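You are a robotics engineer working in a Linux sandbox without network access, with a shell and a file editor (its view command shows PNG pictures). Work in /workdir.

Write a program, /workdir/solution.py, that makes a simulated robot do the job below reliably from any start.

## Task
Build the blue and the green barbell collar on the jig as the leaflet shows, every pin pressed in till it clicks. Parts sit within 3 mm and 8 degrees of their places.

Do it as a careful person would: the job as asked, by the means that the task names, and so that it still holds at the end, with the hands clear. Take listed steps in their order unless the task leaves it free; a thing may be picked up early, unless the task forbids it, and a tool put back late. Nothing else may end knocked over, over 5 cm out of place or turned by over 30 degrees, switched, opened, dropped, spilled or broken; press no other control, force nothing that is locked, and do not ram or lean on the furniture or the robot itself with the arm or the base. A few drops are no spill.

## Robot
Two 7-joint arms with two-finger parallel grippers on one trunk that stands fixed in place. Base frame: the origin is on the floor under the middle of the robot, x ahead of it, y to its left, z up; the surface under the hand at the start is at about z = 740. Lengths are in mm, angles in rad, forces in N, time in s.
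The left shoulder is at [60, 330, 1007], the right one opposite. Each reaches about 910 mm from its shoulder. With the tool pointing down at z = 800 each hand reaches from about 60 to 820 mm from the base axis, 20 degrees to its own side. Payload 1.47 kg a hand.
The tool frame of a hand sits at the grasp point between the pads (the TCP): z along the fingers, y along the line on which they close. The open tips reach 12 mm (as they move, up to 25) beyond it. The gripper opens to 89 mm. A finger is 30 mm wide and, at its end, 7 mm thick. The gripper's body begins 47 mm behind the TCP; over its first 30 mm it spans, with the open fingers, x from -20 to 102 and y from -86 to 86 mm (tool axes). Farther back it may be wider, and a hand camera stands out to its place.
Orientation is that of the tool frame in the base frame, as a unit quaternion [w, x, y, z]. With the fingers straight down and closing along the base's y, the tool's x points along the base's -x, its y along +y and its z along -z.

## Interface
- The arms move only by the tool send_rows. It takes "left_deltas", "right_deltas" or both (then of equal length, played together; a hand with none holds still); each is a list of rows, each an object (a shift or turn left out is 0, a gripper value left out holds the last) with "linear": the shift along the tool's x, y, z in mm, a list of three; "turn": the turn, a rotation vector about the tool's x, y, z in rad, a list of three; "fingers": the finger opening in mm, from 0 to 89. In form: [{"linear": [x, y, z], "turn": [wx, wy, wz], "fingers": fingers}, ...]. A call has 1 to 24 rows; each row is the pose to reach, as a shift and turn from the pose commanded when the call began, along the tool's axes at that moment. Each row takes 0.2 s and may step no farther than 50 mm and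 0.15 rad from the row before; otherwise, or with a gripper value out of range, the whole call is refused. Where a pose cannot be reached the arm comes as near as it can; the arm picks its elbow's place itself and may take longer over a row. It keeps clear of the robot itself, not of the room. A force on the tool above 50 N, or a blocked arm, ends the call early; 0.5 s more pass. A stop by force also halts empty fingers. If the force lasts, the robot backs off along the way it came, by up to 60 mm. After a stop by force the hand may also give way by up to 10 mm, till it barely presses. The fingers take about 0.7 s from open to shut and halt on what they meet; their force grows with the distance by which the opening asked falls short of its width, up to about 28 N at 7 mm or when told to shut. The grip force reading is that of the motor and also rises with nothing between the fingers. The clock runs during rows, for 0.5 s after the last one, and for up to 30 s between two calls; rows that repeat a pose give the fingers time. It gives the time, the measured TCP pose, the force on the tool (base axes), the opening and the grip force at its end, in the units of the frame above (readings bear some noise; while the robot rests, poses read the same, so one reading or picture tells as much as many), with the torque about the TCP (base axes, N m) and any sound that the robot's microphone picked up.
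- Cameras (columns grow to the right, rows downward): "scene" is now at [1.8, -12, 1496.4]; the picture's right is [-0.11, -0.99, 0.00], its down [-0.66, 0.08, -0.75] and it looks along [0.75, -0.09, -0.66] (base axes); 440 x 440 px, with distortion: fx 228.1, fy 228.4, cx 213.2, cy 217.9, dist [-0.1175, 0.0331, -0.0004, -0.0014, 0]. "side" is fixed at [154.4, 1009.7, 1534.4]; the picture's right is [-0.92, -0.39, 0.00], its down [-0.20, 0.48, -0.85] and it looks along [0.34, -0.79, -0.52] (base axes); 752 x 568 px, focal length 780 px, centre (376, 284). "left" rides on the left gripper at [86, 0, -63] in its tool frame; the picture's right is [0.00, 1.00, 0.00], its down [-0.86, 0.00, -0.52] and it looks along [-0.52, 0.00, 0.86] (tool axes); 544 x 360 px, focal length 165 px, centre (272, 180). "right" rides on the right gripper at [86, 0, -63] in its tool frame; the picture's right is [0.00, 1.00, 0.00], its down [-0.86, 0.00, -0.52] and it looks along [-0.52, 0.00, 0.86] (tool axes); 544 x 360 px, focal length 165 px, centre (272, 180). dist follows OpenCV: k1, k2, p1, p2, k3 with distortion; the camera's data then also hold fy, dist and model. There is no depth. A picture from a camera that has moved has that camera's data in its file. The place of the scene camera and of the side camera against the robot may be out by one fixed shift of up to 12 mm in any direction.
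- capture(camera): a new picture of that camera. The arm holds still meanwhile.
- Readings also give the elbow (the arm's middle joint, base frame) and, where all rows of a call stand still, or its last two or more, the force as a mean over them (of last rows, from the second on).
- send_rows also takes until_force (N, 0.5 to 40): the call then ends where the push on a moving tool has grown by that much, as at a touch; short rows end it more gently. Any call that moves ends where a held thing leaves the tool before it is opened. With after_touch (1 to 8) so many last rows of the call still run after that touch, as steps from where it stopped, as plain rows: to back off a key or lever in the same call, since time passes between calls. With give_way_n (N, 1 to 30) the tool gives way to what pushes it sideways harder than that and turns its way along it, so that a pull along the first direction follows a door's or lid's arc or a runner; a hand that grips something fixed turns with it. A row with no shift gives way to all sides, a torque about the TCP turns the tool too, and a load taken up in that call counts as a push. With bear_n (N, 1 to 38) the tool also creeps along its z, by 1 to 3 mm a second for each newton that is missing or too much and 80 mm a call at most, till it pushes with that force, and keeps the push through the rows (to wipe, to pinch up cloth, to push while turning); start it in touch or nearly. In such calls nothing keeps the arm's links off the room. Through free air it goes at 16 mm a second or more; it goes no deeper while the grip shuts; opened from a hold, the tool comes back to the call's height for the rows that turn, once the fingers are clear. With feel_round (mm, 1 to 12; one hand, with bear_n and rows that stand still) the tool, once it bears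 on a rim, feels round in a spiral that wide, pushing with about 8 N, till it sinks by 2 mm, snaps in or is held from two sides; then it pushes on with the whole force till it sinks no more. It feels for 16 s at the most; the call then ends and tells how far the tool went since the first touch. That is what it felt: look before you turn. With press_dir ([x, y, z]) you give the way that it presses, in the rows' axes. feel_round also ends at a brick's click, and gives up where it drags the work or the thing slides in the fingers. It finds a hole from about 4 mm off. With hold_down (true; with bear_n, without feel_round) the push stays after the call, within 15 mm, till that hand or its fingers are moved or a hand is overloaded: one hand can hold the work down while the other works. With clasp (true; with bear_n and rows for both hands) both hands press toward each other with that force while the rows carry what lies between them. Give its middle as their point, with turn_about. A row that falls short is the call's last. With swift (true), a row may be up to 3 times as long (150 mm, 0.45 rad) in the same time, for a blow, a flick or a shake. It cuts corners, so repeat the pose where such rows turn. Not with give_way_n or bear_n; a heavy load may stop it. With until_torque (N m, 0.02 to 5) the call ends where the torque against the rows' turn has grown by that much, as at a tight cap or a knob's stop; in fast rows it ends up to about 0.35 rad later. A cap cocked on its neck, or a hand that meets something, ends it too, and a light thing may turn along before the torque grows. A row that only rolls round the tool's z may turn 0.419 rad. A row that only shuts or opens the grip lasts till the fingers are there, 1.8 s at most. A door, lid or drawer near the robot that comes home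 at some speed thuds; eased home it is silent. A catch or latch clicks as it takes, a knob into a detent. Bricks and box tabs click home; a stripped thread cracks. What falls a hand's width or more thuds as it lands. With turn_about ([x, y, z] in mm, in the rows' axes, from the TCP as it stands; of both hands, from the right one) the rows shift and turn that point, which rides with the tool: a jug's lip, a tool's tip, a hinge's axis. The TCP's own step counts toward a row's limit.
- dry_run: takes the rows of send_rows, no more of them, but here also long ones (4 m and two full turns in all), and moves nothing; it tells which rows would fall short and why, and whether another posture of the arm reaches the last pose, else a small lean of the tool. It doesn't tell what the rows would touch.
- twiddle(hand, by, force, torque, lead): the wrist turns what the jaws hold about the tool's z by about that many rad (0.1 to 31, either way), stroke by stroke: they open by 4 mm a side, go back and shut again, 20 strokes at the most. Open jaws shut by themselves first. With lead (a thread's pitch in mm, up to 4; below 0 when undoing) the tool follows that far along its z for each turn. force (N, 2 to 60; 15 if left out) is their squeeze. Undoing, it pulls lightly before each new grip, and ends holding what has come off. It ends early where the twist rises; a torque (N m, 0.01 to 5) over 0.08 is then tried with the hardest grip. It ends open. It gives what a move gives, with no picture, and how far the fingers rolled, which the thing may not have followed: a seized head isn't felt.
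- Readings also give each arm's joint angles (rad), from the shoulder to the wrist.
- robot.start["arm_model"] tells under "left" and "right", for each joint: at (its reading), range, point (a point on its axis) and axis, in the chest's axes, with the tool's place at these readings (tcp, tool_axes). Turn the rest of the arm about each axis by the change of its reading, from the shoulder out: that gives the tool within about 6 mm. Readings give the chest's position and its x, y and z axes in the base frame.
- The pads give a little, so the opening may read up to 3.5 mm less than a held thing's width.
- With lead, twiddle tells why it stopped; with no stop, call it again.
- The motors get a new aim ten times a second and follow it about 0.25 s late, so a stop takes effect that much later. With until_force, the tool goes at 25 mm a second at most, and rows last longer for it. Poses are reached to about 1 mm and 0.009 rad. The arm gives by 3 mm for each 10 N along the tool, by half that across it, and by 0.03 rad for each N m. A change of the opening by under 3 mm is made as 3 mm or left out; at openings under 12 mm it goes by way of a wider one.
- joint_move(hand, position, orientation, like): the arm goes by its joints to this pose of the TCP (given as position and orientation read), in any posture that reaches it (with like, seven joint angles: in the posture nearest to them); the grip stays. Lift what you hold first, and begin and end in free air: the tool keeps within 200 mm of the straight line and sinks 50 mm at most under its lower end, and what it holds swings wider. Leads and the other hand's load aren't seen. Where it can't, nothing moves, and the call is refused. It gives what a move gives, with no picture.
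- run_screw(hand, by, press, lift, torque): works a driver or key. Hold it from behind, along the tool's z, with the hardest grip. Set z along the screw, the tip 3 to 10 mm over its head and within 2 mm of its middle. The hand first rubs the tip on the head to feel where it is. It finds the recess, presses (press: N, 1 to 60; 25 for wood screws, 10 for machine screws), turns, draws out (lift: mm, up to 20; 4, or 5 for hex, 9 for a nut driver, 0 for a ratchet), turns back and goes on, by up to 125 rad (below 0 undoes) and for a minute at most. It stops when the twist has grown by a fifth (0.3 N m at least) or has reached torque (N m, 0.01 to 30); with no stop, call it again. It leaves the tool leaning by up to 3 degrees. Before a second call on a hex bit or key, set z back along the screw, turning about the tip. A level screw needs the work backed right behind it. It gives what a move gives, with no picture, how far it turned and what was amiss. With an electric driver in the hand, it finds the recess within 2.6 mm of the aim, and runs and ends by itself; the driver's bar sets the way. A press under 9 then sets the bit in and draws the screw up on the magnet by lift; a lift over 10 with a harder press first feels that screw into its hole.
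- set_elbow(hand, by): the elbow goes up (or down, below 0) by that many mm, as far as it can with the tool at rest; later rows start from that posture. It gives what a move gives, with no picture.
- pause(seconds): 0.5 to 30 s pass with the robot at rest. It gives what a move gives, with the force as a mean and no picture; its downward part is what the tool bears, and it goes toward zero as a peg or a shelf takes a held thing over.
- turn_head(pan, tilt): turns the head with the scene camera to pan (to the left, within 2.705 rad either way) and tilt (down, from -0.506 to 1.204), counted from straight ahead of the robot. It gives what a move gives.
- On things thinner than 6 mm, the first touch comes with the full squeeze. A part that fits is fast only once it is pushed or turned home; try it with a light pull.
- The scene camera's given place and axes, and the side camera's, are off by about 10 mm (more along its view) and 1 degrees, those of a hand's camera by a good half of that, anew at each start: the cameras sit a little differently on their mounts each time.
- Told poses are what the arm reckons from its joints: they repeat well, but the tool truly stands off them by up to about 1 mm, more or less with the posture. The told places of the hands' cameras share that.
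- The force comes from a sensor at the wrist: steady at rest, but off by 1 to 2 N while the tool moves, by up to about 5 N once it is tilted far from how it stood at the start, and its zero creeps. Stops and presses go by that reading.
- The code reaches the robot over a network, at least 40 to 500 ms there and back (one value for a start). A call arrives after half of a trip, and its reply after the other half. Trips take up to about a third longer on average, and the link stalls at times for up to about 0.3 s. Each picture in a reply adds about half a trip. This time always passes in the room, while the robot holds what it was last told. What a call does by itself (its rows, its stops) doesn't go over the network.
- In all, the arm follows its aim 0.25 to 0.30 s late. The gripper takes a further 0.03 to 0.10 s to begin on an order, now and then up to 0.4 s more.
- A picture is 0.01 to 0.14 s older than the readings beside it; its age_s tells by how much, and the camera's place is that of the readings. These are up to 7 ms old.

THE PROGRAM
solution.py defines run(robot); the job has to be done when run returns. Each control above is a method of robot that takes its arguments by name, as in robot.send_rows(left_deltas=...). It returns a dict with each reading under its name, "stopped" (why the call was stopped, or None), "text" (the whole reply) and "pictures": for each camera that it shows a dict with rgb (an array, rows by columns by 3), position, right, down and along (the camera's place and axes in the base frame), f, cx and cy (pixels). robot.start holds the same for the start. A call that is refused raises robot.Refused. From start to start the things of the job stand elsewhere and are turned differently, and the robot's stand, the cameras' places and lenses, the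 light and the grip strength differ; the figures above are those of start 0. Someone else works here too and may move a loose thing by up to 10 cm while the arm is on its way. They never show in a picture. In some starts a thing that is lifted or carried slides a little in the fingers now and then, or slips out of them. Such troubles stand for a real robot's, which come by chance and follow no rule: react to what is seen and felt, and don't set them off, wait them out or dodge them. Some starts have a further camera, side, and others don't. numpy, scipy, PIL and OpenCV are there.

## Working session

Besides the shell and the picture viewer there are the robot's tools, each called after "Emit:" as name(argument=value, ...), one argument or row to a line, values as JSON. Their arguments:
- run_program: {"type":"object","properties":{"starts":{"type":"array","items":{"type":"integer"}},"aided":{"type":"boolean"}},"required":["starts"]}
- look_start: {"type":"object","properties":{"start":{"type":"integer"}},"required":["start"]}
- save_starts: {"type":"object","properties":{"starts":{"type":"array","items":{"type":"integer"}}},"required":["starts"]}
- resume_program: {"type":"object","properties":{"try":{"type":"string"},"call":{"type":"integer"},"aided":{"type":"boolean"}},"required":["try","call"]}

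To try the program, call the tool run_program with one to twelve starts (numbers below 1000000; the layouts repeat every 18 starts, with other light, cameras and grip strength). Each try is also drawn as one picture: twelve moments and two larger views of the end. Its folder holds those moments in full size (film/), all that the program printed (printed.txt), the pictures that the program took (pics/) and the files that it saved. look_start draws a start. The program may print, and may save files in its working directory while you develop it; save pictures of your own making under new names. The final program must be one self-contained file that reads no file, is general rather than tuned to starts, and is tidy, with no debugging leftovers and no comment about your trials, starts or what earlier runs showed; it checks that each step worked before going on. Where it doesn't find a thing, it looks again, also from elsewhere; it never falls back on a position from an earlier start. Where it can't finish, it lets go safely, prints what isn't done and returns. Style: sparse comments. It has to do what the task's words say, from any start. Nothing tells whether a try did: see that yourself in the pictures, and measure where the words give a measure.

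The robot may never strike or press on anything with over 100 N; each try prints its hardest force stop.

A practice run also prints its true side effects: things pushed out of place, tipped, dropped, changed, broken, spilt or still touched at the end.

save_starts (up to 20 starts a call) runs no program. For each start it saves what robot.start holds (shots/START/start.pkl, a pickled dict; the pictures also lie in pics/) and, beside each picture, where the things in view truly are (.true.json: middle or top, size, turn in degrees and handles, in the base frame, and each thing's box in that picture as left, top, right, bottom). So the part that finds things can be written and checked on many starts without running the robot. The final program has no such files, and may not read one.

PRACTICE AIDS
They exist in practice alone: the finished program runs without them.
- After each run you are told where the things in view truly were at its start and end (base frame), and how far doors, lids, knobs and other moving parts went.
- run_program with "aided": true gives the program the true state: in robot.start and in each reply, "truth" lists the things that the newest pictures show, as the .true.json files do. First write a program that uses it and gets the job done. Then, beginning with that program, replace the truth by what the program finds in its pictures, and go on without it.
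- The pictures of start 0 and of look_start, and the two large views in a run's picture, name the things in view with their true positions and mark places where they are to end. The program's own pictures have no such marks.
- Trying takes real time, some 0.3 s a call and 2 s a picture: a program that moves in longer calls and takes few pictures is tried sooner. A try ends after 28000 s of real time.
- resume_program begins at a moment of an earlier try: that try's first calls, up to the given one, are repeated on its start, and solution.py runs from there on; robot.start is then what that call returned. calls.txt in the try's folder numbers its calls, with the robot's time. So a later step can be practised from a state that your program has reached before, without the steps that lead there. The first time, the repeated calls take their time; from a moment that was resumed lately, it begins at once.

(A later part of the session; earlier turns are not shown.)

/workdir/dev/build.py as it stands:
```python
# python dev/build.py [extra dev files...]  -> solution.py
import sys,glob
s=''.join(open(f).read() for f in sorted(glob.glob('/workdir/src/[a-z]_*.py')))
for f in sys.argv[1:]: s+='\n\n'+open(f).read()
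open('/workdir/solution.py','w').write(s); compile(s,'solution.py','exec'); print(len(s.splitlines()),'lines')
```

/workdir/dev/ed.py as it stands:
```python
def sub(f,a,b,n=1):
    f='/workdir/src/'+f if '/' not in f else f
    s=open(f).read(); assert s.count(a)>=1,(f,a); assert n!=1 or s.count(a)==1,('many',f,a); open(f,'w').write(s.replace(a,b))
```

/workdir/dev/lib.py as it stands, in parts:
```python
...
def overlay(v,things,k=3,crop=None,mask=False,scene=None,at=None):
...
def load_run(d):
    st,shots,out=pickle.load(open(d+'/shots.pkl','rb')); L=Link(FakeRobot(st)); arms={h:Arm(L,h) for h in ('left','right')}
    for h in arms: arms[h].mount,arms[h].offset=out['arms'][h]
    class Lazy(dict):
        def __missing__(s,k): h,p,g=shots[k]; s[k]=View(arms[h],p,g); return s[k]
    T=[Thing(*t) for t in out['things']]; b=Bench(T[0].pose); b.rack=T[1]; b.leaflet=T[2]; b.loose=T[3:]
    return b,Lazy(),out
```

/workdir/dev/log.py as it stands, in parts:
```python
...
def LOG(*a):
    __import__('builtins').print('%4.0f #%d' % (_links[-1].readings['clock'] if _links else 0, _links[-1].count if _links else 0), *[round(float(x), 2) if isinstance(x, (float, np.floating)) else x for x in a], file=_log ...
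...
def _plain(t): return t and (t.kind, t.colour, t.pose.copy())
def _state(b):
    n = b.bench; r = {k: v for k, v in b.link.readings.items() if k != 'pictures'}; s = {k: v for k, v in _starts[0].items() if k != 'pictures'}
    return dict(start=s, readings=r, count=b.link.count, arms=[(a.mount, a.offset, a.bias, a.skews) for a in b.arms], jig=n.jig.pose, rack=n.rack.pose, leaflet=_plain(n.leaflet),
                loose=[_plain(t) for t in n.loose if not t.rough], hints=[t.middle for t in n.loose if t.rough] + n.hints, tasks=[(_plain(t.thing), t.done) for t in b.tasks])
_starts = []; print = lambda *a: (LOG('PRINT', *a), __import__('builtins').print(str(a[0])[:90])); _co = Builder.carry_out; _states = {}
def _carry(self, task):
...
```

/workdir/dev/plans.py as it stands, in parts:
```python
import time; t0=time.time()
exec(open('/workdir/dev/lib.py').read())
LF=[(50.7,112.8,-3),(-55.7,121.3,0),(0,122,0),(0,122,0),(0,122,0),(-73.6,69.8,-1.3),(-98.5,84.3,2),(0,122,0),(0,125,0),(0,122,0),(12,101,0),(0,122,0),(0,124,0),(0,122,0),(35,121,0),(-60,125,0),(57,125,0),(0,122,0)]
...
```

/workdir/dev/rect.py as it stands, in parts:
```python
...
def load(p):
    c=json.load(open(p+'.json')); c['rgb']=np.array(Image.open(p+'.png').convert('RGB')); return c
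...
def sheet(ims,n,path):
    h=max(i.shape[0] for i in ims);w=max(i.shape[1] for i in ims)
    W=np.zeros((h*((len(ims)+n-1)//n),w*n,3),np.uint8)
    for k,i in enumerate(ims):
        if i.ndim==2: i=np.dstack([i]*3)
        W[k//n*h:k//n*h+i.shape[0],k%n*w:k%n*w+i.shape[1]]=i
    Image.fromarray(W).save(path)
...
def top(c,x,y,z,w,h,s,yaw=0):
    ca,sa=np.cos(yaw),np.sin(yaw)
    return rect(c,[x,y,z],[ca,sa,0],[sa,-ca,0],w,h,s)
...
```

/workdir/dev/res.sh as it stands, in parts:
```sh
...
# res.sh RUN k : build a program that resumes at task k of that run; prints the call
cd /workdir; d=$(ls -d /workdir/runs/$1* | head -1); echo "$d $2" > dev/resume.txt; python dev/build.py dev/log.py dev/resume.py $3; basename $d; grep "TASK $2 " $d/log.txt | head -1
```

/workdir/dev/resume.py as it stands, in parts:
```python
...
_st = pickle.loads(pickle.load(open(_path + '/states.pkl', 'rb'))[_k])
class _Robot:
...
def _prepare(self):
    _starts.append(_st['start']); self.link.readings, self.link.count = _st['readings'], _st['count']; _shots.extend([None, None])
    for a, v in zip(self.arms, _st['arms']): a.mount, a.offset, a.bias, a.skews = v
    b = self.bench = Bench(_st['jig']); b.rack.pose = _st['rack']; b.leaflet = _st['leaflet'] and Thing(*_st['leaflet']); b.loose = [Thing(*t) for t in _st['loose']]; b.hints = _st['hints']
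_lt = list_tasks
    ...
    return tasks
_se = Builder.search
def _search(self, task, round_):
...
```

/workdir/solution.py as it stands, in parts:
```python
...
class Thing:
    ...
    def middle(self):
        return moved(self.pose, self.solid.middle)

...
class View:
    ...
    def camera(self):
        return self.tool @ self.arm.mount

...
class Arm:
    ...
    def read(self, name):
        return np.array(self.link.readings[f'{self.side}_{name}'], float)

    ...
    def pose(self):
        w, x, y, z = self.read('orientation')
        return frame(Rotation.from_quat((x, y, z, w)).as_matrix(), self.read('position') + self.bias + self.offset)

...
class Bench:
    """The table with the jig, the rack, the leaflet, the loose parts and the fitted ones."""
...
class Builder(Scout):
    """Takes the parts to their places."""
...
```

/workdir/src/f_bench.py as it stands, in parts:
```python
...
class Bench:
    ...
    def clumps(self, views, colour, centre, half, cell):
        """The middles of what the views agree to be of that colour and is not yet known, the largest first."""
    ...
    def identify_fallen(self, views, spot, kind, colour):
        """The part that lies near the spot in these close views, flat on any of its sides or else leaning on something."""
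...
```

```bash
cd /workdir && cat src/c_vision.py; sed -n 1,230p src/b_shapes.py
```

```text
# ---------------------------------------------------------------- pictures

CAMERA = frame(np.array([(0, 1, 0), (-.85586, 0, -.51721), (-.51721, 0, .85586)]).T, (86.15, 0, -62.7))
FINGER_PROFILE = ([(-.6, 1), (8.5, 1), (8.5, -19), (-.6, -19)], [(-.6, -17), (15, -17), (19, -41), (-.6, -41)],
                  [(2, -38), (22, -36), (40, -58), (42, -75), (2, -55)])
RAY = np.r_[0:10:.7, 10:130:1.6]


def fingertip(gap):
    """How far the fingertips reach beyond the TCP."""
    return np.sqrt(55 ** 2 - (35.465 - (89 - gap) / 2) ** 2) - 29.84


def indices(pixels):
    return tuple(np.int32(np.round(pixels[:, ::-1])).T)


class View:
    """A picture from a hand camera. 'slip' corrects the place that the arm reckoned."""

    def __init__(self, arm, picture, gap):
        left, _, right = np.linalg.svd(np.array([picture[axis] for axis in ('right', 'down', 'along')]).T)
        self.told = frame(left @ right, picture['position']) @ inv(CAMERA)
        self.arm, self.gap, self.slip = arm, gap, np.zeros(3)
        self.focal, self.centre = picture['f'], np.array([picture['cx'], picture['cy']]) - .5
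        self.image = cv2.GaussianBlur(np.float32(picture['rgb']), (0, 0), .6)
        self.size = np.array(self.image.shape[1::-1])
        self.maps, self.masked = {}, (None, None)

    @property
    def tool(self):
        return shift(self.slip + self.arm.offset) @ self.told

    @property
    def camera(self):
        return self.tool @ self.arm.mount

    def pixels(self, points):
        return self.centre + self.focal * points[..., :2] / np.maximum(points[..., 2:], 1)

    def project(self, points):
        return self.pixels(moved(inv(self.camera), points))

    def shows(self, pixels, border=2):
        return ((pixels > border) & (pixels < self.size - 1 - border)).all(-1)

    def ray_to(self, pixel, level):
        """The point at that height which the pixel shows."""
        camera = self.camera
        ray = camera[:3, :3] @ np.r_[pixel - self.centre, self.focal]
        return camera[:3, 3] + ray * (level - camera[2, 3]) / min(ray[2], -1)

    def sees(self, points, hidden=None):
        """The share of the points that lie in the picture, and neither behind the gripper nor in the hidden part."""
        pixels = self.project(points)
        free = self.gripper_mask() == 0 if hidden is None else (self.gripper_mask() | hidden) == 0
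        return free[indices(pixels[self.shows(pixels)])].sum() / len(points)

    def cover(self, things, margin):
        """The pixels that the things take up."""
        mask = np.zeros(self.image.shape[:2], np.uint8)
        for thing in things:
            pixels = self.project(moved(thing.pose, thing.solid.skin))
            mask[indices(pixels[self.shows(pixels, -.4)])] = 1
        return cv2.dilate(cv2.morphologyEx(mask, cv2.MORPH_CLOSE, round_kernel(3)), round_kernel(margin))

    def taken(self, things):
        """The pixels that show the gripper or, by their place and colour, one of the things."""
        mask = self.gripper_mask() > 0
        for colour in {thing.colour for thing in things} - {'grey'}:
            place = self.cover([thing for thing in things if thing.colour == colour], 2) > 0
            mask |= place & (colour in ('motley', 'steel') or self.material(colour) > .3)
        return mask

    def gripper_mask(self):
        if self.masked[0] is self.arm.mount:
            return self.masked[1]
        mask, tip, half = np.zeros(self.image.shape[:2], np.uint8), fingertip(self.gap), self.gap / 2
        blocks = [lattice((-38, 39), (-55, 55), (-53, -75))]
        for side in (-1, 1):
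            links = [[(half + y, tip + z) for y, z in outline] for outline in FINGER_PROFILE]
            links.append([(half + 2, tip - 42), (half + 40, tip - 58), (48, -88), (10, -76)])
            blocks += [np.array([(x, side * y, z) for x in (-wide, wide) for y, z in link])
                       for link, wide in zip(links, (17, 17, 20, 21))]
        for block in blocks:
            outline = self.pixels(moved(inv(self.arm.mount), block)).clip(-3000, 3000)
            cv2.fillConvexPoly(mask, cv2.convexHull(np.int32(np.round(outline))), 1)
        self.masked = self.arm.mount, mask
        return mask

    def in_sight(self, points, things, border):
        """The indices of the points that neither the gripper nor the things hide."""
        eye, pixels = self.camera[:3, 3], self.project(points)
        keep = np.nonzero(self.shows(pixels, border))[0]
        keep = keep[(self.gripper_mask()[indices(pixels[keep])] == 0) | (moved(inv(self.tool), points[keep])[:, 0] > 18)]
        for thing in dict.fromkeys(things):
            start, towards = points[keep], unit(eye - points[keep])
            along = np.sum((thing.middle - start) * towards, 1).clip(0, RAY[-1])
            near = norm(start + towards * along[:, None] - thing.middle, axis=1) < thing.solid.radius
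            rays = start[near, None] + towards[near, None] * RAY[:, None]
            near[near] = thing.solid.holds(moved(inv(thing.pose), rays)).any(1)
            keep = keep[~near]
        return keep

    def trace(self, thing, others, border):
        """The thing's edge points (in its own frame) that the camera can see, their pixels and the normals there."""
        points, runs, clear = thing.solid.edges_from(moved(inv(thing.pose), self.camera[:3, 3]))
        keep = self.in_sight(moved(thing.pose, clear), [thing] + others, border)
        pixels, ahead = (self.project(moved(thing.pose, points[keep] + step * runs[keep])) for step in (0, .1))
        return points[keep], pixels, unit(ahead - pixels)[:, ::-1] * (1, -1)

    def sample(self, thing, others, colour):
        """How much each pixel in which the thing should show looks like that material."""
        points = moved(thing.pose, thing.solid.skin[::2])
        points = points + 1.5 * unit(self.camera[:3, 3] - points)
        pixels = self.project(points[self.in_sight(points, [thing] + others, 2)])
        return self.material(colour)[indices(np.unique(np.round(pixels), axis=0))]

    def find_steps(self, pixels, normals, reach):
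        """How far along each normal the picture has an edge, and a weight for its contrast."""
        way = np.arange(-reach - 1, reach + 1.01, .5)
        line = pixels[:, None] + normals[:, None] * way[:, None]
        aside = .7 * normals[:, None, ::-1] * (1, -1)
        profile = sum(cv2.remap(self.image, np.float32(line + s * aside), None, cv2.INTER_CUBIC) for s in (-1, 1)) / 2
        slope = norm(profile[:, 2:] - profile[:, :-2], axis=2)
        before, here, after, way = slope[:, :-2], slope[:, 1:-1], slope[:, 2:], way[2:-2]
        score = np.where((here > before) & (here >= after), here ** .6 * np.exp(-(way / reach) ** 2), 0)
        best = np.arange(len(score)), score.argmax(1)
        before, here, after = before[best], here[best], after[best]
        offset = way[best[1]] + .25 * (before - after) / np.minimum(before - 2 * here + after, -1e-6)
        found = (score[best] > 0) & (here > 2)
        return np.where(found, offset, reach), np.where(found, np.minimum(here / 12, 1), 0)

    def material(self, colour):
        """For each pixel, from 0 to 1, how much it looks like that material."""
        if not self.maps:
            pixels = self.image[self.gripper_mask() == 0][::7]
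            light = pixels.mean(1)
            grey = pixels[(np.ptp(pixels, axis=1) < .4 * light) & (light >= np.percentile(light, 60))]
            white = np.median(grey if len(grey) > 100 else pixels, 0) + 1
            red, green, blue = cv2.split(np.float32(self.image / white))

            def over(a, b, low, high):
                return (((a - b) / (a + b + .06) - low) / (high - low)).clip(0, 1)
            self.maps = {'blue': over(blue, red, .08, .17) * over(blue, green, .03, .08),
                         'green': over(green, red, .06, .13) * over(green, blue, .02, .06),
                         'red': over(red, green, .09, .18) * over(blue - .25 * green, green - .25 * red, -.06, 0),
                         'wood': over(red, blue, .08, .18) * over(green, blue, .02, .07) * over(green, red, -.3, -.22)}
            plain, bright = 1 - sum(self.maps.values()).clip(0, 1), np.maximum(np.maximum(red, green), blue)
            self.maps['black'] = plain * over(1, bright, .44, .53)
            light = np.uint8(self.image.mean(2).clip(0, 255))
            level = np.float32(cv2.medianBlur(light, 27))
            self.maps['steel'] = plain * (cv2.GaussianBlur(abs(light - level), (0, 0), 1) / (level + 30) / .06 - .4).clip(0, 1)
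        return self.maps[colour]

    def ground(self, image, centre, half, cell):
        """Resamples an image onto a level square (rows along x, columns along y); also tells which cells show."""
        steps = np.arange(-int(half / cell), int(half / cell) + 1) * cell
        pixels = self.project(centre + lattice(steps, steps, [0])).reshape(len(steps), -1, 2)
        pixels = np.float32(pixels.clip(-9, 9999))
        known = cv2.remap(1 - self.gripper_mask(), pixels, None, cv2.INTER_NEAREST)
        return cv2.remap(image, pixels, None, cv2.INTER_LINEAR), known


def adjust(put, spread, pairs, scene, reaches):
    """Fits the numbers that put() applies, with their expected spread, so that each (view, thing) pair's
    edges lie on the picture's. Returns the share of edge points that agree, and their count."""
    numbers, prior = np.zeros(len(spread)), np.array(spread, float) ** -2
    share = count = 0
    for reach in reaches:
        put(numbers)
        found = []
        for view, thing in pairs:
            points, pixels, normals = view.trace(thing, scene, reach + 3)
            if len(points) > 3:
                found.append((view, thing, points, pixels, normals) + view.find_steps(pixels, normals, reach))
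        if not found:
            return 0, 0
        offsets, weights = (np.concatenate([item[k] for item in found]) for k in (5, 6))
        slopes = np.zeros((len(offsets), len(numbers)))
        for k, probe in enumerate(np.eye(len(numbers)) * 1e-4):
            put(numbers + probe)
            slopes[:, k] = np.concatenate([np.sum((view.project(moved(thing.pose, points)) - pixels) * normals, 1)
                                           for view, thing, points, pixels, normals, _, _ in found]) / 1e-4
        step = 0 * numbers
        for width in np.array([3, 3, 2, 1, 1, 1]) * max(.3, .15 * reach):
            weighted = slopes.T * weights / (1 + ((offsets - slopes @ step) / width) ** 2)
            step = np.linalg.solve(weighted @ slopes + np.diag(prior), weighted @ offsets - prior * numbers)
        numbers += step
        share, count = np.mean((abs(offsets - slopes @ step) < .7) & (weights > 0)), len(offsets)
    put(numbers)
    return share, count


def fit_pose(thing, views, scene, reaches, spread):
    """Moves the thing onto its edges in the views, by shifts and turns that have this spread."""
    start, middle = thing.pose, thing.middle

    def put(motion):
        thing.pose = about(middle, motion) @ start
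    return adjust(put, spread, [(view, thing) for view in views], scene, reaches)


def support(thing, views, scene):
    """The share of the thing's visible edge points that lie on a clear edge in the views, and their count."""
    hits = [np.zeros(0)]
    for view in views:
        points, pixels, normals = view.trace(thing, scene, 5)
        if len(points):
            offsets, weights = view.find_steps(pixels, normals, 2)
            hits.append(weights * (abs(offsets) < .8))
    hits = np.concatenate(hits)
    return hits.sum() / max(len(hits), 20), len(hits)


def cast(eye, points, spot, cell):
    """Where the rays from the eye through the points meet the spot's level, in cells from the spot."""
    hits = eye + (points - eye) * ((eye[2] - spot[2]) / np.maximum(eye[2] - points[:, 2], 20))[:, None]
    return (hits - spot)[:, :2] / cell


def scatter(cells, values, size):
    grid = np.zeros((2 * size + 1, 2 * size + 1) + values.shape[1:], np.float32)
    keep = (abs(cells) < size).all(1)
    np.add.at(grid, tuple(np.int32(np.round(cells[keep] + size)).T), values[keep])
    return grid


def doubled(vectors):
    """Directions with their angle doubled, so that opposite ones agree."""
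    x, y = np.moveaxis(unit(vectors), -1, 0)
    return np.stack([x * x - y * y, 2 * x * y], -1)


class OutlineCue:
    """Matches a shape's outline with the patches of one material, heeding nothing of the other things."""

    def __init__(self, colour, views, others):
        self.images = {view: np.float32((2 * view.material(colour) - 1) * ~view.taken(others)) for view in views}

    def ground(self, view, spot, half, cell):
        return view.ground(self.images[view], spot, half, cell)[0]

    def stencil(self, eye, solid, pose, spot, cell, limit):
        cells = cast(eye, moved(pose, solid.skin), spot, cell)
        size = min(limit, int(abs(cells).max()) + 5)
        inside = np.zeros((2 * size + 1, 2 * size + 1), np.uint8)
        inside[tuple(np.int32(np.round(cells.clip(-size, size) + size)).T)] = 1
        inside = cv2.morphologyEx(inside, cv2.MORPH_CLOSE, round_kernel(1))
        around = cv2.dilate(inside, round_kernel(3)) - inside
        return np.float32(inside / inside.sum() - around / max(around.sum(), 1)) / 2


class EdgeCue:
    """Matches the directions of a shape's edges with those in the picture."""

    def slopes(self, view, spot, half, cell):
        light, known = view.ground(np.log(view.image.mean(2) + 10), spot, half, cell)
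        return np.dstack([cv2.Sobel(light, -1, 0, 1), cv2.Sobel(light, -1, 1, 0)]) / 8, known

    def ground(self, view, spot, half, cell):
        slope, known = self.slopes(view, spot, half, cell)
        weight = np.tanh(norm(slope, axis=2) / .03) ** 2 * cv2.erode(known, round_kernel(2))
        return cv2.GaussianBlur(np.float32(doubled(slope) * weight[..., None]), (0, 0), .7)

    def stencil(self, eye, solid, pose, spot, cell, limit):
        points, runs, _ = solid.edges_from(moved(inv(pose), eye))
        cells = cast(eye, moved(pose, points), spot, cell)
        ways = cast(eye, moved(pose, points + .1 * runs), spot, cell) - cells
        return scatter(cells, -doubled(ways) / len(cells), min(limit, int(abs(cells).max()) + 2))


class DetailCue(EdgeCue):
    """Matches the edges of a small thing, heeding neither soft shadows nor the edges of the other things."""

    def __init__(self, others):
        self.others = others

    def slopes(self, view, spot, half, cell):
        slope, known = super().slopes(view, spot, half, cell)
        known &= view.ground(1 - view.cover(self.others, 0), spot, half, cell)[0]
        return slope - cv2.GaussianBlur(slope * known[..., None], (0, 0), 3), known

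    def ground(self, view, spot, half, cell):
        directions = super().ground(view, spot, half, cell)
        return directions - cv2.GaussianBlur(directions, (0, 0), 7)


def match(views, cue, solid, stances, centre, leeway, cell=2.0):
    """Slides the solid in each stance over the ground near the centre: (score, pose), the best first."""
    results, grounds = [], {}
    slack, limit = int(leeway / cell), int(2 * solid.radius / cell) + 6
    for stance in stances:
        middle = moved(stance, solid.middle)
        spot = np.r_[centre[:2], round(middle[2])]
        if spot[2] not in grounds:
            grounds[spot[2]] = [cue.ground(view, spot, (slack + limit + .5) * cell, cell) for view in views]
        pose, scores = shift((spot - middle) * (1, 1, 0)) @ stance, 0
        for view, ground in zip(views, grounds[spot[2]]):
            stencil = cue.stencil(view.camera[:3, 3], solid, pose, spot, cell, limit)
            window = slice(limit - len(stencil) // 2, 2 * slack + limit + len(stencil) // 2 + 1)
            scores = scores + cv2.matchTemplate(ground[window, window], stencil, cv2.TM_CCORR) / len(views)
        best = np.array(np.unravel_index(scores.argmax(), scores.shape))
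        results.append((float(scores.max()), shift(np.r_[(best - slack) * cell, 0]) @ pose))
    return sorted(results, key=lambda result: -result[0])


# ---------------------------------------------------------------- shapes

def polar(radius, degrees):
    return radius * np.stack([np.cos(rad(degrees)), np.sin(rad(degrees))], -1)


def bearing(vector):
    return np.degrees(np.arctan2(vector[1], vector[0]))


def arc(centre, radius, start, end, count):
    return centre + polar(radius, np.linspace(start, end, count))


def disc(centre, radius):
    return arc(centre, radius, 0, 360, 49 if radius > 15 else 25)[:-1]


def box(x0, x1, y0, y1):
    return np.array([(x0, y0), (x1, y0), (x1, y1), (x0, y1)], float)


def spun(outline, degrees):
    return np.array(outline, float) @ turn(rad(degrees) * Z)[:2, :2].T


def capsule(start, end, radius):
    way = bearing(np.subtract(end, start))
    return np.vstack([arc(end, radius, way - 90, way + 90, 9), arc(start, radius, way + 90, way + 270, 9)])


def prism(outline, low, high, top=None):
    """The lower and the upper rim of an upright prism or frustum, anticlockwise."""
    way = 1 if cv2.contourArea(np.float32(outline), True) > 0 else -1
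    return tuple(np.c_[rim[::way], np.full(len(rim), z)]
                 for rim, z in ((outline, low), (outline if top is None else top, high)))


class Solid:
    """A shape made of prisms, with marks (outlines of holes) on their upper faces."""
    CELL = 0.3

    def __init__(self, prisms, marks=(), step=1.5, grain=1.2):
        corners = np.vstack([rim for rims in prisms for rim in rims])
        self.low, self.high = corners.min(0), corners.max(0)
        self.levels = np.unique(corners[:, 2])
        width, depth = ((self.high - self.low)[:2] / self.CELL).astype(int) + 5
        self.slabs = np.zeros((len(self.levels) + 1, depth, width), np.uint8)
        for rims in prisms:
            slim = min(rims, key=lambda rim: np.ptp(rim[:, 0]))
            outline = np.int32(np.round(((slim - self.low)[:, :2] / self.CELL + 2) * 16))
            for k in np.nonzero((self.levels > rims[0][0, 2]) & (self.levels <= rims[1][0, 2]))[0]:
                cv2.fillPoly(self.slabs[k], [outline], 1, shift=4)
        cells = lattice(*[np.linspace(a + .1, b - .1, int((b - a) / grain) + 2) for a, b in zip(self.low, self.high)])
        cells = cells[self.holds(cells)]
        buried = np.all([self.holds(cells + way * grain) for way in (X, Y, Z, -X, -Y, -Z)], 0)
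        self.middle, self.skin = cells.mean(0), cells[~buried]
        self.radius = norm(corners - self.middle, axis=1).max()
        self.hull = corners[ConvexHull(corners).vertices]
        edges = [edge for rims in prisms for edge in self.prism_edges(*rims, step)]
        for outline, z in marks:
            points, runs, _ = self.along_rim(prism(outline, z, z)[0], step)
            edges.append((points, runs, 0 * runs + Z, 0 * runs + Z, np.ones(len(runs), bool)))
        self.points, self.runs, self.face_a, self.face_b, self.sharp = map(np.concatenate, zip(*edges))

    def holds(self, points):
        cell = np.rint((points[..., :2] - self.low[:2]) / self.CELL + 2).astype(int)
        return self.slabs[np.searchsorted(self.levels, points[..., 2]), cell[..., 1].clip(0, self.slabs.shape[1] - 1),
                          cell[..., 0].clip(0, self.slabs.shape[2] - 1)] > 0

    @staticmethod
    def along_rim(rim, step):
        sides = np.roll(rim, -1, 0) - rim
        ends = np.r_[0, np.cumsum(norm(sides, axis=1))]
        count = max(12, int(ends[-1] / step))
        way = (np.arange(count) + .5) / count * ends[-1]
        side = np.searchsorted(ends, way) - 1
        runs = unit(sides[side])
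        return rim[side] + runs * (way - ends[side])[:, None], runs, side

    def prism_edges(self, low, top, step):
        """Points on the exposed convex edges, each with its direction, its two faces' normals and its sharpness."""
        sides = unit(np.roll(low, -1, 0) - low)
        faces = unit(np.cross(sides, top - low))
        for rim, up in ((low, -Z), (top, Z)):
            points, runs, side = self.along_rim(rim, step)
            aside = .7 * (np.cross(runs, Z) - up)
            free = ~self.holds(points + aside) & ~self.holds(points - aside)
            yield points[free], runs[free], faces[side][free], 0 * runs[free] + up, free[free]
        count = int((top - low)[0, 2] / step)
        corner = np.repeat(np.nonzero(np.cross(np.roll(sides, 1, 0), sides)[:, 2] > 0)[0], count)
        share = (np.arange(len(corner)) % max(count, 1) + .5) / max(count, 1)
        runs, before, after = (top - low)[corner], faces[corner - 1], faces[corner]
        points = low[corner] + runs * share[:, None]
        free = ~self.holds(points + .7 * before) & ~self.holds(points + .7 * after)
        yield points[free], unit(runs[free]), before[free], after[free], np.sum(before * after, 1)[free] < .6

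    def rests(self):
        """The ways in which it can lie on the level 0, the usual one first."""
        planes, poses = ConvexHull(self.hull).equations, []
        heights = -planes[:, 3] - planes[:, :3] @ self.middle
        for k in np.argsort(heights + 99 * (planes[:, 2] > -.99)):
            down = planes[k, :3]
            foot = self.middle + down * heights[k]
            if (planes[:, :3] @ foot + planes[:, 3]).max() < .02 and all(pose[2, :3] @ down > -.93 for pose in poses):
                poses.append(shift(-planes[k, 3] * Z) @ turn(swing(down, -Z)))
        return poses

    def settle(self, downs):
        """The directions of gravity at which it comes to rest when it is let go at these."""
        arms = self.hull - self.middle
        for step in np.linspace(.06, .005, 70):
            lowest = arms[(downs @ arms.T).argmax(1)]
            downs = unit(downs - step * unit(lowest - downs * np.sum(lowest * downs, 1, keepdims=True)))
        return downs

    def edges_from(self, eye):
        """Creases and outlines that face the eye, and points just clear of them."""
        front_a, front_b = (np.sum(face * (eye - self.points), 1) > 0 for face in (self.face_a, self.face_b))
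        keep = (front_a != front_b) | (self.sharp & front_a)
        points = self.points[keep]
        return points, self.runs[keep], points + .7 * unit(self.face_a[keep] + self.face_b[keep])


# Collar parts share one frame: its origin is the foot of the jig's boss, x points right and y away.
BORE, RIM, HALF, TOP = 29.05, 38.86, 19.5, 39.5
KNUCKLES = polar(41.93, np.array([150, 30]))
POST, EYE = np.array([-16.75, -46]), np.array([16.75, -46])
HANDLE = np.array([(-26.3, -45.5), (-36, -38.8), (-47.8, -25), (-57.25, -18.2)])
SLOTS = {'hinge jaw': 90, 'catch jaw': 206.8, 'lever jaw': 333.2}
BOSS_TOP, PLATE, PITCH = 19.5, 10, 46
PIN_LENGTH, HEAD, PAD_HEIGHT = 42, 9, 40


def jaw_wall(start, end, slot, cuts=()):
    """Outline of a jaw's wall between two bearings, cut back around the given knuckles."""
    rays = arc(0, 1, start, end, 100)
    outer = np.full(len(rays), RIM)
    for knuckle in cuts:
        depth = (rays @ knuckle) ** 2 - knuckle @ knuckle + 9.3 ** 2
        outer = np.where(depth > 0, np.minimum(outer, rays @ knuckle - np.sqrt(abs(depth))), outer)
    groove = [(10.56, 27.06), (10.56, 29.07), (4.82, 29.07), (6.62, 33.98)]
    groove = spun([(-x, y) for x, y in groove] + groove[::-1], slot - 90)
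    return np.vstack([rays * outer[:, None], arc(0, BORE, end, slot + 21.3, 14)[:-1], groove,
                      arc(0, BORE, slot - 21.3, start, 14)[1:]])


def hinge_jaw():
    walls = [prism(jaw_wall(31.2, 148.8, 90), 0, HALF), prism(jaw_wall(31.2, 148.8, 90, KNUCKLES), HALF, TOP)]
    return Solid(walls + [prism(disc(k, 8.4), 0, HALF) for k in KNUCKLES], [(disc(k, 3.1), HALF) for k in KNUCKLES])


def side_jaw(with_post):
    mirror = np.array([1 if with_post else -1, 1])
    lug = np.vstack([arc(POST, 8.4, 160.3, 340.3, 13), POST + spun([(-14, 8.9), (-14, -8.9)], 250.3)])
    span = (151.2, 264.8, SLOTS['catch jaw'])
    prisms = [prism(jaw_wall(*span, KNUCKLES[:1]) * mirror, 0, 20.4), prism(jaw_wall(*span) * mirror, 20.4, TOP),
              prism(disc(KNUCKLES[0] * mirror, 8.4), 20.4, TOP), prism(lug * mirror, 0, 19.3)]
    marks = [(disc(KNUCKLES[0] * mirror, 3.1), TOP)]
    if with_post:
        prisms += [prism(disc(POST, 4.05), 19.3, 35.9), prism(disc(POST, 4.05), 35.9, 37.7, disc(POST, 2.6))]
    else:
        marks.append((disc(EYE, 3.1), 19.3))
    return Solid(prisms, marks)


def locking_lever():
    notch = np.vstack([arc(POST, 9.5, 119.5, 423.5, 30), arc(POST, 4.45, 1.5, -178.5, 12)]) - (0, .9)
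    bars = [capsule(EYE, (-7.9, -50.35), 4.57)] + [capsule(a, b, 4.56) for a, b in zip(HANDLE, HANDLE[1:])]
    return Solid([prism(outline, 0, HALF) for outline in [disc(EYE, 8.5), notch] + bars], [(disc(EYE, 3.05), HALF)])


def hinge_pin():
    """The origin lies under the head."""
    tip = HEAD - PIN_LENGTH
    return Solid([prism(disc(0, 5.9), 0, HEAD), prism(disc(0, 2.85), tip + 4, 0),
                  prism(disc(0, 1.4), tip, tip + 4, disc(0, 2.85))], step=1.0, grain=0.8)


def rubber_pad():
    """The origin lies at the foot of the plate's back, y points to the dovetail."""
    prisms = []
    for full, slim in ((box(-10, 10, -3, 0), box(-7.8, 7.8, -3, 0)),
                       (np.array([(-4.3, 0), (4.3, 0), (6, 5), (-6, 5)]),
                        np.array([(-2.6, 0), (2.6, 0), (4, 4.5), (-4, 4.5)]))):
        prisms += [prism(slim, 0, 2.2, full), prism(full, 2.2, 37.8), prism(full, 37.8, PAD_HEIGHT, slim)]
    return Solid(prisms, step=1.2, grain=0.9)


def jig_plate():
    prisms = [prism(box(-140, 140, -78, 62), -9.4, -1.2)]
    for boss in ((-70, 0), (70, 0)):
        prisms += [prism(disc(boss, 25.05), -1.2, 17.3), prism(disc(boss, 25.05), 17.3, BOSS_TOP, disc(boss, 23.1))]
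    return Solid(prisms, [(disc(screw, 3.55), .5) for screw in lattice((-131, 131), (-69, 53))], 3, 2)


def pad_rack():
    holes = [(disc(((k - 2.5) * PITCH, 48.2), 3.6), 34.9) for k in range(6)]
    return Solid([prism(box(-138, 138, -13.7, 34.3), 0, 15.9), prism(box(-138, 138, 34.3, 62.1), 0, 34.9)], holes, 3, 2)


def leaflet_board(height):
    """The leaflet up to that height, with the frames printed in its lowest row."""
    frames = [box(-203, 0, 10, 97), box(0, 203, 10, 97), box(32, 170, 14, 82)]
    return Solid([prism(box(-212, 212, 3, height), -3, 0)], [(outline, 0) for outline in frames], 6, 3)


SOLIDS = {'jig': jig_plate(), 'rack': pad_rack(), 'leaflet': leaflet_board(308), 'leaflet row': leaflet_board(97),
          'hinge jaw': hinge_jaw(), 'catch jaw': side_jaw(True), 'lever jaw': side_jaw(False),
          'lever': locking_lever(), 'pin': hinge_pin(), 'pad': rubber_pad()}


class Thing:
    def __init__(self, kind, colour, pose):
        self.kind, self.colour, self.pose, self.solid = kind, colour, pose, SOLIDS[kind]

    @property
    def middle(self):
        return moved(self.pose, self.solid.middle)

    def offset(self, pose):
        """How far any part of it is from where it would be in that pose."""
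        return norm(moved(self.pose, self.solid.hull) - moved(pose, self.solid.hull), axis=1).max()

    def overlap(self, others):
        """The share of its skin that lies within the other things."""
        skin = moved(self.pose, self.solid.skin)
        return sum(other.solid.holds(moved(inv(other.pose), skin)).mean() for other in others if other is not self)
```

```bash
cd /workdir && python - <<'E'
exec(open('dev/ed.py').read())
sub('dev/log.py',"loose=[_plain(t) for t in n.loose if not t.rough], hints=[t.middle for t in n.loose if t.rough] + n.hints,","loose=[_plain(t) for t in n.loose], hints=dict(n.hints),")
s=open('dev/log.py').read(); s=s[:s.index("_starts = [];")]
s+='''_starts = []; print = lambda *a: (LOG('PRINT', *a), __import__('builtins').print(str(a[0])[:90])); _co = Builder.step; _states = {}; _now = [None]
def _step(self, task, clearing=False):
    if not _starts: _starts.append(self.link.robot.start)
    k = -1 if clearing else self.tasks.index(task)
    if k != _now[0]:
        _now[0] = k; _states.setdefault(k, pickle.dumps(_state(self))); pickle.dump(_states, open('states.pkl', 'wb')); LOG('TASK', k, task.name, 'real %.0f' % (time.time() - _t0))
    return _co(self, task, clearing)
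Builder.step = _step
'''
open('dev/log.py','w').write(s)
s=open('dev/resume.py').read()
s=s.replace("b.hints = _st['hints']","b.hints.update(_st['hints'])")
s=s[:s.index("_se = Builder.search")]+'''_se, _cs, _sp = Builder.search, Builder.check_seats, Builder.step
def _fresh(self): return self.link.count == _st['count']
def _search(self, task, round_):
    if not (_fresh(self) and _k >= 8 and self.task is None): _se(self, task, round_)
def _check(self):
    if not (_fresh(self) and _k >= 8): _cs(self)
def _step2(self, task, clearing=False): return False if clearing and _k >= 0 else _sp(self, task, clearing)
Builder.prepare, Builder.search, Builder.check_seats, Builder.step = _prepare, _search, _check, _step2
_run2 = run
def run(robot): _run2(_Robot(robot))
'''
open('dev/resume.py','w').write(s)
sub('dev/lib.py',"b=Bench(T[0].pose); b.rack=T[1]; b.leaflet=T[2]; b.loose=T[3:]","b=Bench(T[0].pose); b.rack=T[1]; b.leaflet=T[2]; b.leaflet.colour='motley'; b.loose=T[3:]")
E
python dev/build.py dev/log.py && cd /tmp && time python -c "
import sys; sys.path.insert(0,'/workdir'); import solution; print('ok')"; python -m pyflakes /workdir/solution.py 2>&1 | head; ls /workdir/runs | tail -15; cat /workdir/dev/h7.py
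```

```text
2211 lines
ok
python3.13: No module named pyflakes
015_start4
016_start15
017_start15
017_start3
018_start15
019_start0
019_start1
019_start2
019_start3
019_start4
019_start5
019_start6
019_start7
019_start8
019_start9
exec(open('/workdir/dev/pinset.py').read())
ims=[]
for i,(name,b,W,spot,old) in enumerate(cases()):
    pin,s=quiet(b.identify_pin,W,spot); s2=''
    if pin:
        b.loose.append(pin); p2,s2=quiet(b.identify_pin,W,spot); b.loose.remove(pin)
    f=lambda s:re.findall(r'\] \[(.*?)\]',s)[0].replace('(','').replace(')','') if s else ''
    print(i,f(s),'| second:',max(eval(f(s2))) if s2 else '',end=' ;; ' if i%2==0 else '\n')
    if pin: ims.append(overlay(W[0],[pin],1.6,160,at=pin.middle))
sheet(ims,9,'/workdir/v/a.png')
real	0m0.850s
user	0m0.730s
sys	0m0.091s
```

```bash
cd /workdir && for s in 2 3 4 8; do echo == $s; grep -n "LOST\|PRINT" runs/019_start$s/log.txt | cut -c1-200; done; head -50 runs/019_start3/log.txt | cut -c1-160
```

```text
== 2
87: 549 #397 LOST lever [571.9 254.7 865.9] 0.0 S21
116: 683 #501 PRINT Stopped: no grip reaches its part. Not done: lever of the green collar, pin of the blue lever, pin of the blue catch jaw, pin of the blue lever jaw, pin of the green lever, pin of 
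== 3
352:2217 #1396 LOST pin [436.8 273.9 854.1] 0.0 S114
365:2310 #1456 LOST pin [437.4 354.  828.9] 0.0 S119
564:4127 #2583 LOST pad [516.6 -41.6 858. ] 0.0 S206
596:4463 #2829 PRINT Stopped: its part is nowhere to be seen. Not done: pad of the green lever jaw.
== 4
71: 485 #330 LOST lever jaw [ 528.7 -220.6  854.2] 0.0 S16
91: 501 #342 PRINT Stopped: no grip reaches its part. Not done: lever jaw of the green collar, lever of the blue collar, lever of the green collar, pin of the blue lever, pin of the blue catch jaw, pi
== 8
75: 593 #349 LOST lever jaw [ 543.8 -222.8  854.8] 0.0 S17
95: 617 #362 PRINT Stopped: no grip reaches its part. Not done: lever jaw of the green collar, lever of the blue collar, lever of the green collar, pin of the blue lever, pin of the blue catch jaw, pi
   6 #2 jig 0.74
  47 #30 mount left 0.85 [ 2.2 -0.9 -4.3] [574.8  -4.8 750.5]
  57 #35 touch left 8.8 [574.8  -4.8 750.5] [575.6  64.9 795.4]
  58 #36 mount left 0.85 [ 2.3 -1.1 -5.3] [574.9  -4.7 751.5]
 134 #89 mount right 0.84 [0.8 0.1 3.2] [575.5  -3.3 749.5]
 148 #97 touch right 8.7 [575.5  -3.3 749.5] [576.1 -73.  793.8]
 149 #98 mount right 0.84 [0.9 0.1 2.8] [575.6  -3.4 749.9]
 177 #120 leaflet 0.7 1495 [  0.  122.4 -10. ] -0.06
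 177 #120 patch blue [655.1  53.6 754.9] ('hinge jaw', np.float64(1.0))
 177 #120 patch blue [531.1 215.1 754.9] ('catch jaw', np.float64(1.0))
 177 #120 patch blue [638.  320.8 754.9] ('lever jaw', np.float64(1.0))
 177 #120 patch green [ 386.1 -182.7  754.9] ('hinge jaw', np.float64(1.0))
 177 #120 patch green [ 556.5 -192.8  754.9] ('catch jaw', np.float64(1.0))
 177 #120 patch green [ 588.9 -335.5  754.9] ('lever jaw', np.float64(1.0))
 177 #120 patch red [625.2 187.1 754.9] ('lever', np.float64(1.0))
 177 #120 patch red [ 427.3 -364.6  754.9] ('lever', np.float64(1.0))
 177 #120 TASK 0 hinge jaw of the blue collar
 201 #125 PLAN hinge jaw of the blue collar left 0.2 True opening 29.98 lean 0.0 0.0
 209 #129 relocate hinge jaw 0.8 369 [652.3  56.1 756.9] S0
 223 #139    descend [ 0.1 -0.   0.1]
 225 #140 grip hinge jaw gap 14.5 width 13.98 miss [ 0.1 -0.   0.1] [ 0.2 -0.2  1. ]
 226 #141 deliver 0.0 True
 236 #147 inspect hinge jaw anchor 0.90 251 [-0.2  0.2 -0.3] held 0.76 233 1 [ 0.2 -0.1 -0.5] [ 0.4 -0.5 -0.2] S1
 250 #157 seat 0.25 [-0.1  0.2  0.2] [ 0.2 -0.4  1.3]
 255 #161 placed 0.83 335 1.15 [ 0.4 -0.3  0.5] [ 0.7  0.3 -0.4] S2
 255 #161 TASK 1 hinge jaw of the green collar
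 255 #163 PLAN hinge jaw of the green collar left 0.2 True opening 29.98 lean 0.0 0.0
 265 #167 relocate hinge jaw 0.84 371 [ 385.3 -174.8  756.9] S3
 276 #174    descend [ 0.4 -0.2 -0.6]
 277 #175 grip hinge jaw gap 14.5 width 13.98 miss [ 0.6 -0.3 -0.3] [ 0.2 -0.3  0.8]
 278 #176 deliver 0.0 True
 286 #182 inspect hinge jaw anchor 0.66 292 [ 0.2 -1.2 -0.4] held 0.80 235 1 [ 0.6 -0.1 -1.4] [ 0.3 -0.3  1.4] S4
 301 #192 seat 0.85 [0.7 0.3 0.8] [ 0.1 -0.2  1.4]
 306 #196 placed 0.8 347 1.04 [ 0.2 -0.7  0.4] [ 0.5  0.2 -0.3] S5
 306 #196 TASK 2 catch jaw of the blue collar
 306 #198 PLAN catch jaw of the blue collar left 0.2 True opening 29.98 lean 0.0 0.0
 318 #203 relocate catch jaw 0.88 372 [528.5 220.5 759.5] S6
 328 #209    descend [ 0.5  0.1 -0.6]
 329 #210 grip catch jaw gap 14.5 width 13.98 miss [ 0.7  0.2 -0.5] [0.4 0.  0.5]
 330 #211 deliver 0.0 True
 338 #217 inspect catch jaw anchor 0.84 809 [-0.4 -0.2 -0.7] held 0.78 210 1 [ 1.1 -0.2 -1. ] [0.  0.6 0.3] S7
 351 #225 seat 0.76 [-0.4  0.7  0.8] [ 0.4 -0.2  1.3]
 356 #229 placed 0.8 349 0.59 [ 0.3  0.2 -0.1] [ 0.3  0.1 -0.1] S8
 356 #229 TASK 3 catch jaw of the green collar
 365 #234 PLAN catch jaw of the green collar right 1.04 True opening 29.98 lean 0.0 0.0
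 372 #238 relocate catch jaw 0.85 370 [ 578.4 -191.5  759.5] S9
 372 #238 patch blue [586.   51.3 754.9] None
 384 #245    descend [-0.1 -0.2 -0.7]
 385 #246 grip catch jaw gap 14.5 width 13.98 miss [-0.   0.2  0.3] [-0.2 -0.1  0.4]
 386 #247 deliver 0.0 True
```

```bash
cd /workdir && cat > dev/lint.py <<'E'
import ast,sys,builtins,symtable,re,collections
src=open(sys.argv[1] if len(sys.argv)>1 else '/workdir/solution.py').read(); tree=ast.parse(src); top=symtable.symtable(src,'s','exec')
glob={s.get_name() for s in top.get_symbols() if s.is_assigned() or s.is_imported() or s.is_namespace()}; used=set()
def walk(t):
    for s in t.get_symbols():
        if s.is_global() and s.is_referenced():
            used.add(s.get_name())
            if s.get_name() not in glob and not hasattr(builtins,s.get_name()): print('undefined',s.get_name(),t.get_name())
    for c in t.get_children(): walk(c)
walk(top); print('unused globals',sorted(g for g in glob-used if g[0]!='_'))
A=[n for n in ast.walk(tree) if isinstance(n,ast.Attribute)]
defs={n.name for n in ast.walk(tree) if isinstance(n,ast.FunctionDef)}|{n.attr for n in A if isinstance(n.ctx,ast.Store)}|{n.id for c in ast.walk(tree) if isinstance(c,ast.ClassDef) for s in c.body if isinstance(s,ast.Assign) for n in ast.walk(s) if isinstance(n,ast.Name)}
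for m in re.findall(r"namedtuple\('\w+', '(.*?)'",src): defs|=set(m.split())
import numpy as np,cv2,itertools,functools,contextlib
known=set().union(*[dir(x) for x in (np,np.ndarray,cv2,itertools,functools,contextlib,list,dict,str,np.linalg,np.add,set)])
print('unknown attrs',sorted({n.attr for n in A}-defs-known))
meths={f.name for c in ast.walk(tree) if isinstance(c,ast.ClassDef) for f in c.body if isinstance(f,ast.FunctionDef)}|{n.attr for n in A if isinstance(n.ctx,ast.Store)}
print('unused members',sorted(m for m in meths-{n.attr for n in A if isinstance(n.ctx,ast.Load)} if m[0]!='_'))
for f in ast.walk(tree):
    if isinstance(f,ast.FunctionDef):
        N=[n for n in ast.walk(f) if isinstance(n,ast.Name)]
        u={n.id for n in N if isinstance(n.ctx,ast.Store)}|{a.arg for a in f.args.args}; u-={n.id for n in N if isinstance(n.ctx,ast.Load)}|{'_','self'}
        if u: print('unused local',f.name,u)
print('long lines',sum(len(l)>130 for l in src.splitlines()),'lines',len(src.splitlines()))
E
python dev/build.py && python dev/lint.py; python dev/build.py dev/log.py
cat > dev/k1.py <<'E'
exec(open('/workdir/dev/lib.py').read())
SHOW=lambda *a:''
for s,tag in ((4,16),(8,17),(2,21),(3,206)):
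    b,V,out=load_run(f'/workdir/runs/019_start{s}'); n=out['shows'][tag][0]; N=len(pickle.load(open(f'/workdir/runs/019_start{s}/shots.pkl','rb'))[1])
    print(s,n,N,[(k,V[k].camera[:3,3].round()) for k in range(n,min(N,n+7))]); print([(t.kind,t.colour,t.middle.round(),t.pose[2,2].round(1)) for t in b.loose if t.kind not in('pad','pin')][:9])
E
python dev/k1.py | sed 's/array//g; s/np.float64//g; s/  */ /g'
```

```text
2162 lines
undefined LOG reaches
undefined LOG press
undefined LOG find_leaflet
undefined LOG identify
undefined LOG clumps
undefined LOG identify_fallen
undefined SHOW identify_fallen
undefined LOG discover
undefined LOG identify_pin
undefined SHOW identify_pin
undefined LOG refresh
undefined SHOW refresh
undefined LOG find_jig
undefined LOG find_mount
undefined LOG fit_mount
undefined LOG search
undefined LOG relocate
undefined SHOW relocate
undefined LOG descend
undefined LOG pick
undefined LOG sweep
undefined SHOW sweep
undefined LOG inspect
undefined SHOW inspect
undefined LOG put_down
undefined SHOW put_down
undefined LOG seat
undefined SHOW seat
undefined LOG probe
undefined LOG press
undefined LOG pad_shows
undefined SHOW pad_shows
undefined LOG survey_collar
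undefined SHOW survey_collar
undefined LOG close_lever
undefined LOG recover
undefined SHOW recover
undefined LOG fetch
undefined LOG deliver
undefined LOG step
undefined LOG run
undefined traceback run
unused globals ['run']
unknown attrs ['Refused', '_replace', 'as_matrix', 'as_quat', 'as_rotvec', 'capture', 'dry_run', 'equations', 'format_exc', 'from_matrix', 'from_quat', 'vertices']
unused members []
unused local close_lever {'pose'}
long lines 19 lines 2162
2211 lines
4 42 46 [(42, ([ 577., -140., 924.])), (43, ([ 458., -170., 963.])), (44, ([ 612., -199., 964.])), (45, ([ 506., -305., 963.]))]
[('lever', 'red', ([ 310., -356., 750.]), (1.0)), ('lever', 'red', ([424., 300., 750.]), (1.0)), ('lever jaw', 'green', ([ 501., -234., 750.]), (-0.0)), ('hinge jaw', 'blue', ([602., 16., 768.]), (1.0)), ('hinge jaw', 'green', ([ 602., -124., 767.]), (1.0)), ('catch jaw', 'blue', ([560., 41., 770.]), (1.0)), ('catch jaw', 'green', ([559., -99., 770.]), (1.0)), ('lever jaw', 'blue', ([559., -8., 770.]), (1.0))]
8 46 50 [(46, ([ 596., -276., 910.])), (47, ([ 493., -180., 949.])), (48, ([ 610., -211., 948.])), (49, ([ 521., -286., 949.]))]
[('lever', 'red', ([ 368., -303., 749.]), (1.0)), ('lever', 'red', ([452., 137., 749.]), (1.0)), ('lever jaw', 'green', ([ 554., -395., 753.]), (0.0)), ('hinge jaw', 'blue', ([603., -32., 767.]), (1.0)), ('hinge jaw', 'green', ([ 603., -174., 767.]), (1.0)), ('catch jaw', 'blue', ([560., -8., 769.]), (1.0)), ('catch jaw', 'green', ([ 560., -148., 769.]), (1.0)), ('lever jaw', 'blue', ([561., -57., 769.]), (1.0))]
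2 47 67 [(47, ([509., 305., 939.])), (48, ([ 519., -258., 867.])), (49, ([665., 268., 881.])), (50, ([669., 270., 896.])), (51, ([625., 105., 961.])), (52, ([671., 286., 955.])), (53, ([579., 336., 949.]))]
[('lever', 'red', ([562., 305., 754.]), (-0.0)), ('hinge jaw', 'blue', ([652., 118., 767.]), (1.0)), ('hinge jaw', 'green', ([651., -23., 768.]), (1.0)), ('catch jaw', 'blue', ([609., 143., 770.]), (1.0)), ('catch jaw', 'green', ([608., 3., 770.]), (1.0)), ('lever jaw', 'blue', ([609., 93., 770.]), (1.0)), ('lever jaw', 'green', ([609., -47., 770.]), (1.0)), ('lever', 'red', ([584., 135., 780.]), (1.0))]
3 325 377 [(325, ([605., -47., 926.])), (326, ([ 390., -208., 907.])), (327, ([641., -6., 918.])), (328, ([593., -83., 903.])), (329, ([576., 63., 969.])), (330, ([615., 244., 961.])), (331, ([526., 289., 955.]))]
[('hinge jaw', 'blue', ([603., 67., 767.]), (1.0)), ('hinge jaw', 'green', ([603., -74., 767.]), (1.0)), ('catch jaw', 'blue', ([560., 91., 770.]), (1.0)), ('catch jaw', 'green', ([560., -49., 770.]), (1.0)), ('lever jaw', 'blue', ([560., 42., 769.]), (1.0)), ('lever jaw', 'green', ([560., -98., 770.]), (1.0)), ('lever', 'red', ([535., 84., 779.]), (1.0)), ('lever', 'red', ([535., -56., 780.]), (1.0))]
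```

```bash
cd /workdir && sed -i "s/if s.get_name() not in glob and not hasattr/if s.get_name() not in glob|{'LOG','SHOW','traceback'} and not hasattr/" dev/lint.py && cat > dev/k1.py <<'E'
exec(open('/workdir/dev/lib.py').read())
SHOW=lambda *a:''; ims=[]
for s,ks,kind,col,last in ((4,(43,44,45),'lever jaw','green',(528,-220)),(8,(47,48,49),'lever jaw','green',(543,-222)),(2,(51,52,53),'lever','red',(572,254)),(3,(326,327,328),'pad','black',(516,-41))):
    b,V,out=load_run(f'/workdir/runs/019_start{s}'); W=[V[k] for k in ks]
    b.loose=[t for t in b.loose if not(t.kind==kind and t.colour==col and (abs(t.pose[2,2])<.5))]
    t0=time.time(); print('==',s); h=b.clumps(W,col,np.r_[last,800.],280,5); print('t',round(time.time()-t0,1))
    if h:
        t=b.identify_fallen(W,h[0],kind,col); print('t',round(time.time()-t0,1))
        if t: ims+=[overlay(v,[t],3,300,at=t.middle) for v in W]
sheet(ims,6,'/workdir/v/a.png')
E
python dev/k1.py | sed 's/array//g; s/np.float64//g; s/  */ /g'
```

```text
== 4
 clump [ 499.86 -233.97 753.35] 50523.62
t 0.2
 clump [ 499.45 -234.12 753.91] 48639.08
 resting 0.81 [ 500.89 -233.93 750. ] [-0.95 0.32 -0. ] 
t 1.5
== 8
 clump [ 565.75 -375.73 752.94] 30791.21
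t 0.3
 clump [ 565.81 -375.52 753.62] 29318.37
 resting 0.82 [ 554.14 -395.29 753.5 ] [ 0.9 -0.44 0. ] 
t 1.3
== 2
 clump [563.35 301.22 756.56] 37326.3
t 0.2
 clump [563.54 301.12 757.51] 34874.67
 resting 0.82 [562.41 305.33 753.38] [ 0.59 0.8 -0. ] 
t 1.2
== 3
 clump [315.73 83.51 769.95] 21238.99
 clump [316.31 34.57 767.79] 17996.97
 clump [469.56 5.15 750.68] 13630.66
t 0.3
 clump [316.14 83.08 769.99] 21031.54
 clump [315.47 38.83 769.19] 14363.08
 clump [310.12 120.4 762.71] 4507.83
 resting 0.05 [298.48 98.45 760.25] [-0. 0. 1.] 
 leaning 0.1 [297.84 95.14 749.39] [-0.82 -0.57 0.05] 
 leaning 0.1 [322.82 98.78 762.58] [-0.79 -0.56 0.24] 
t 8.1
```

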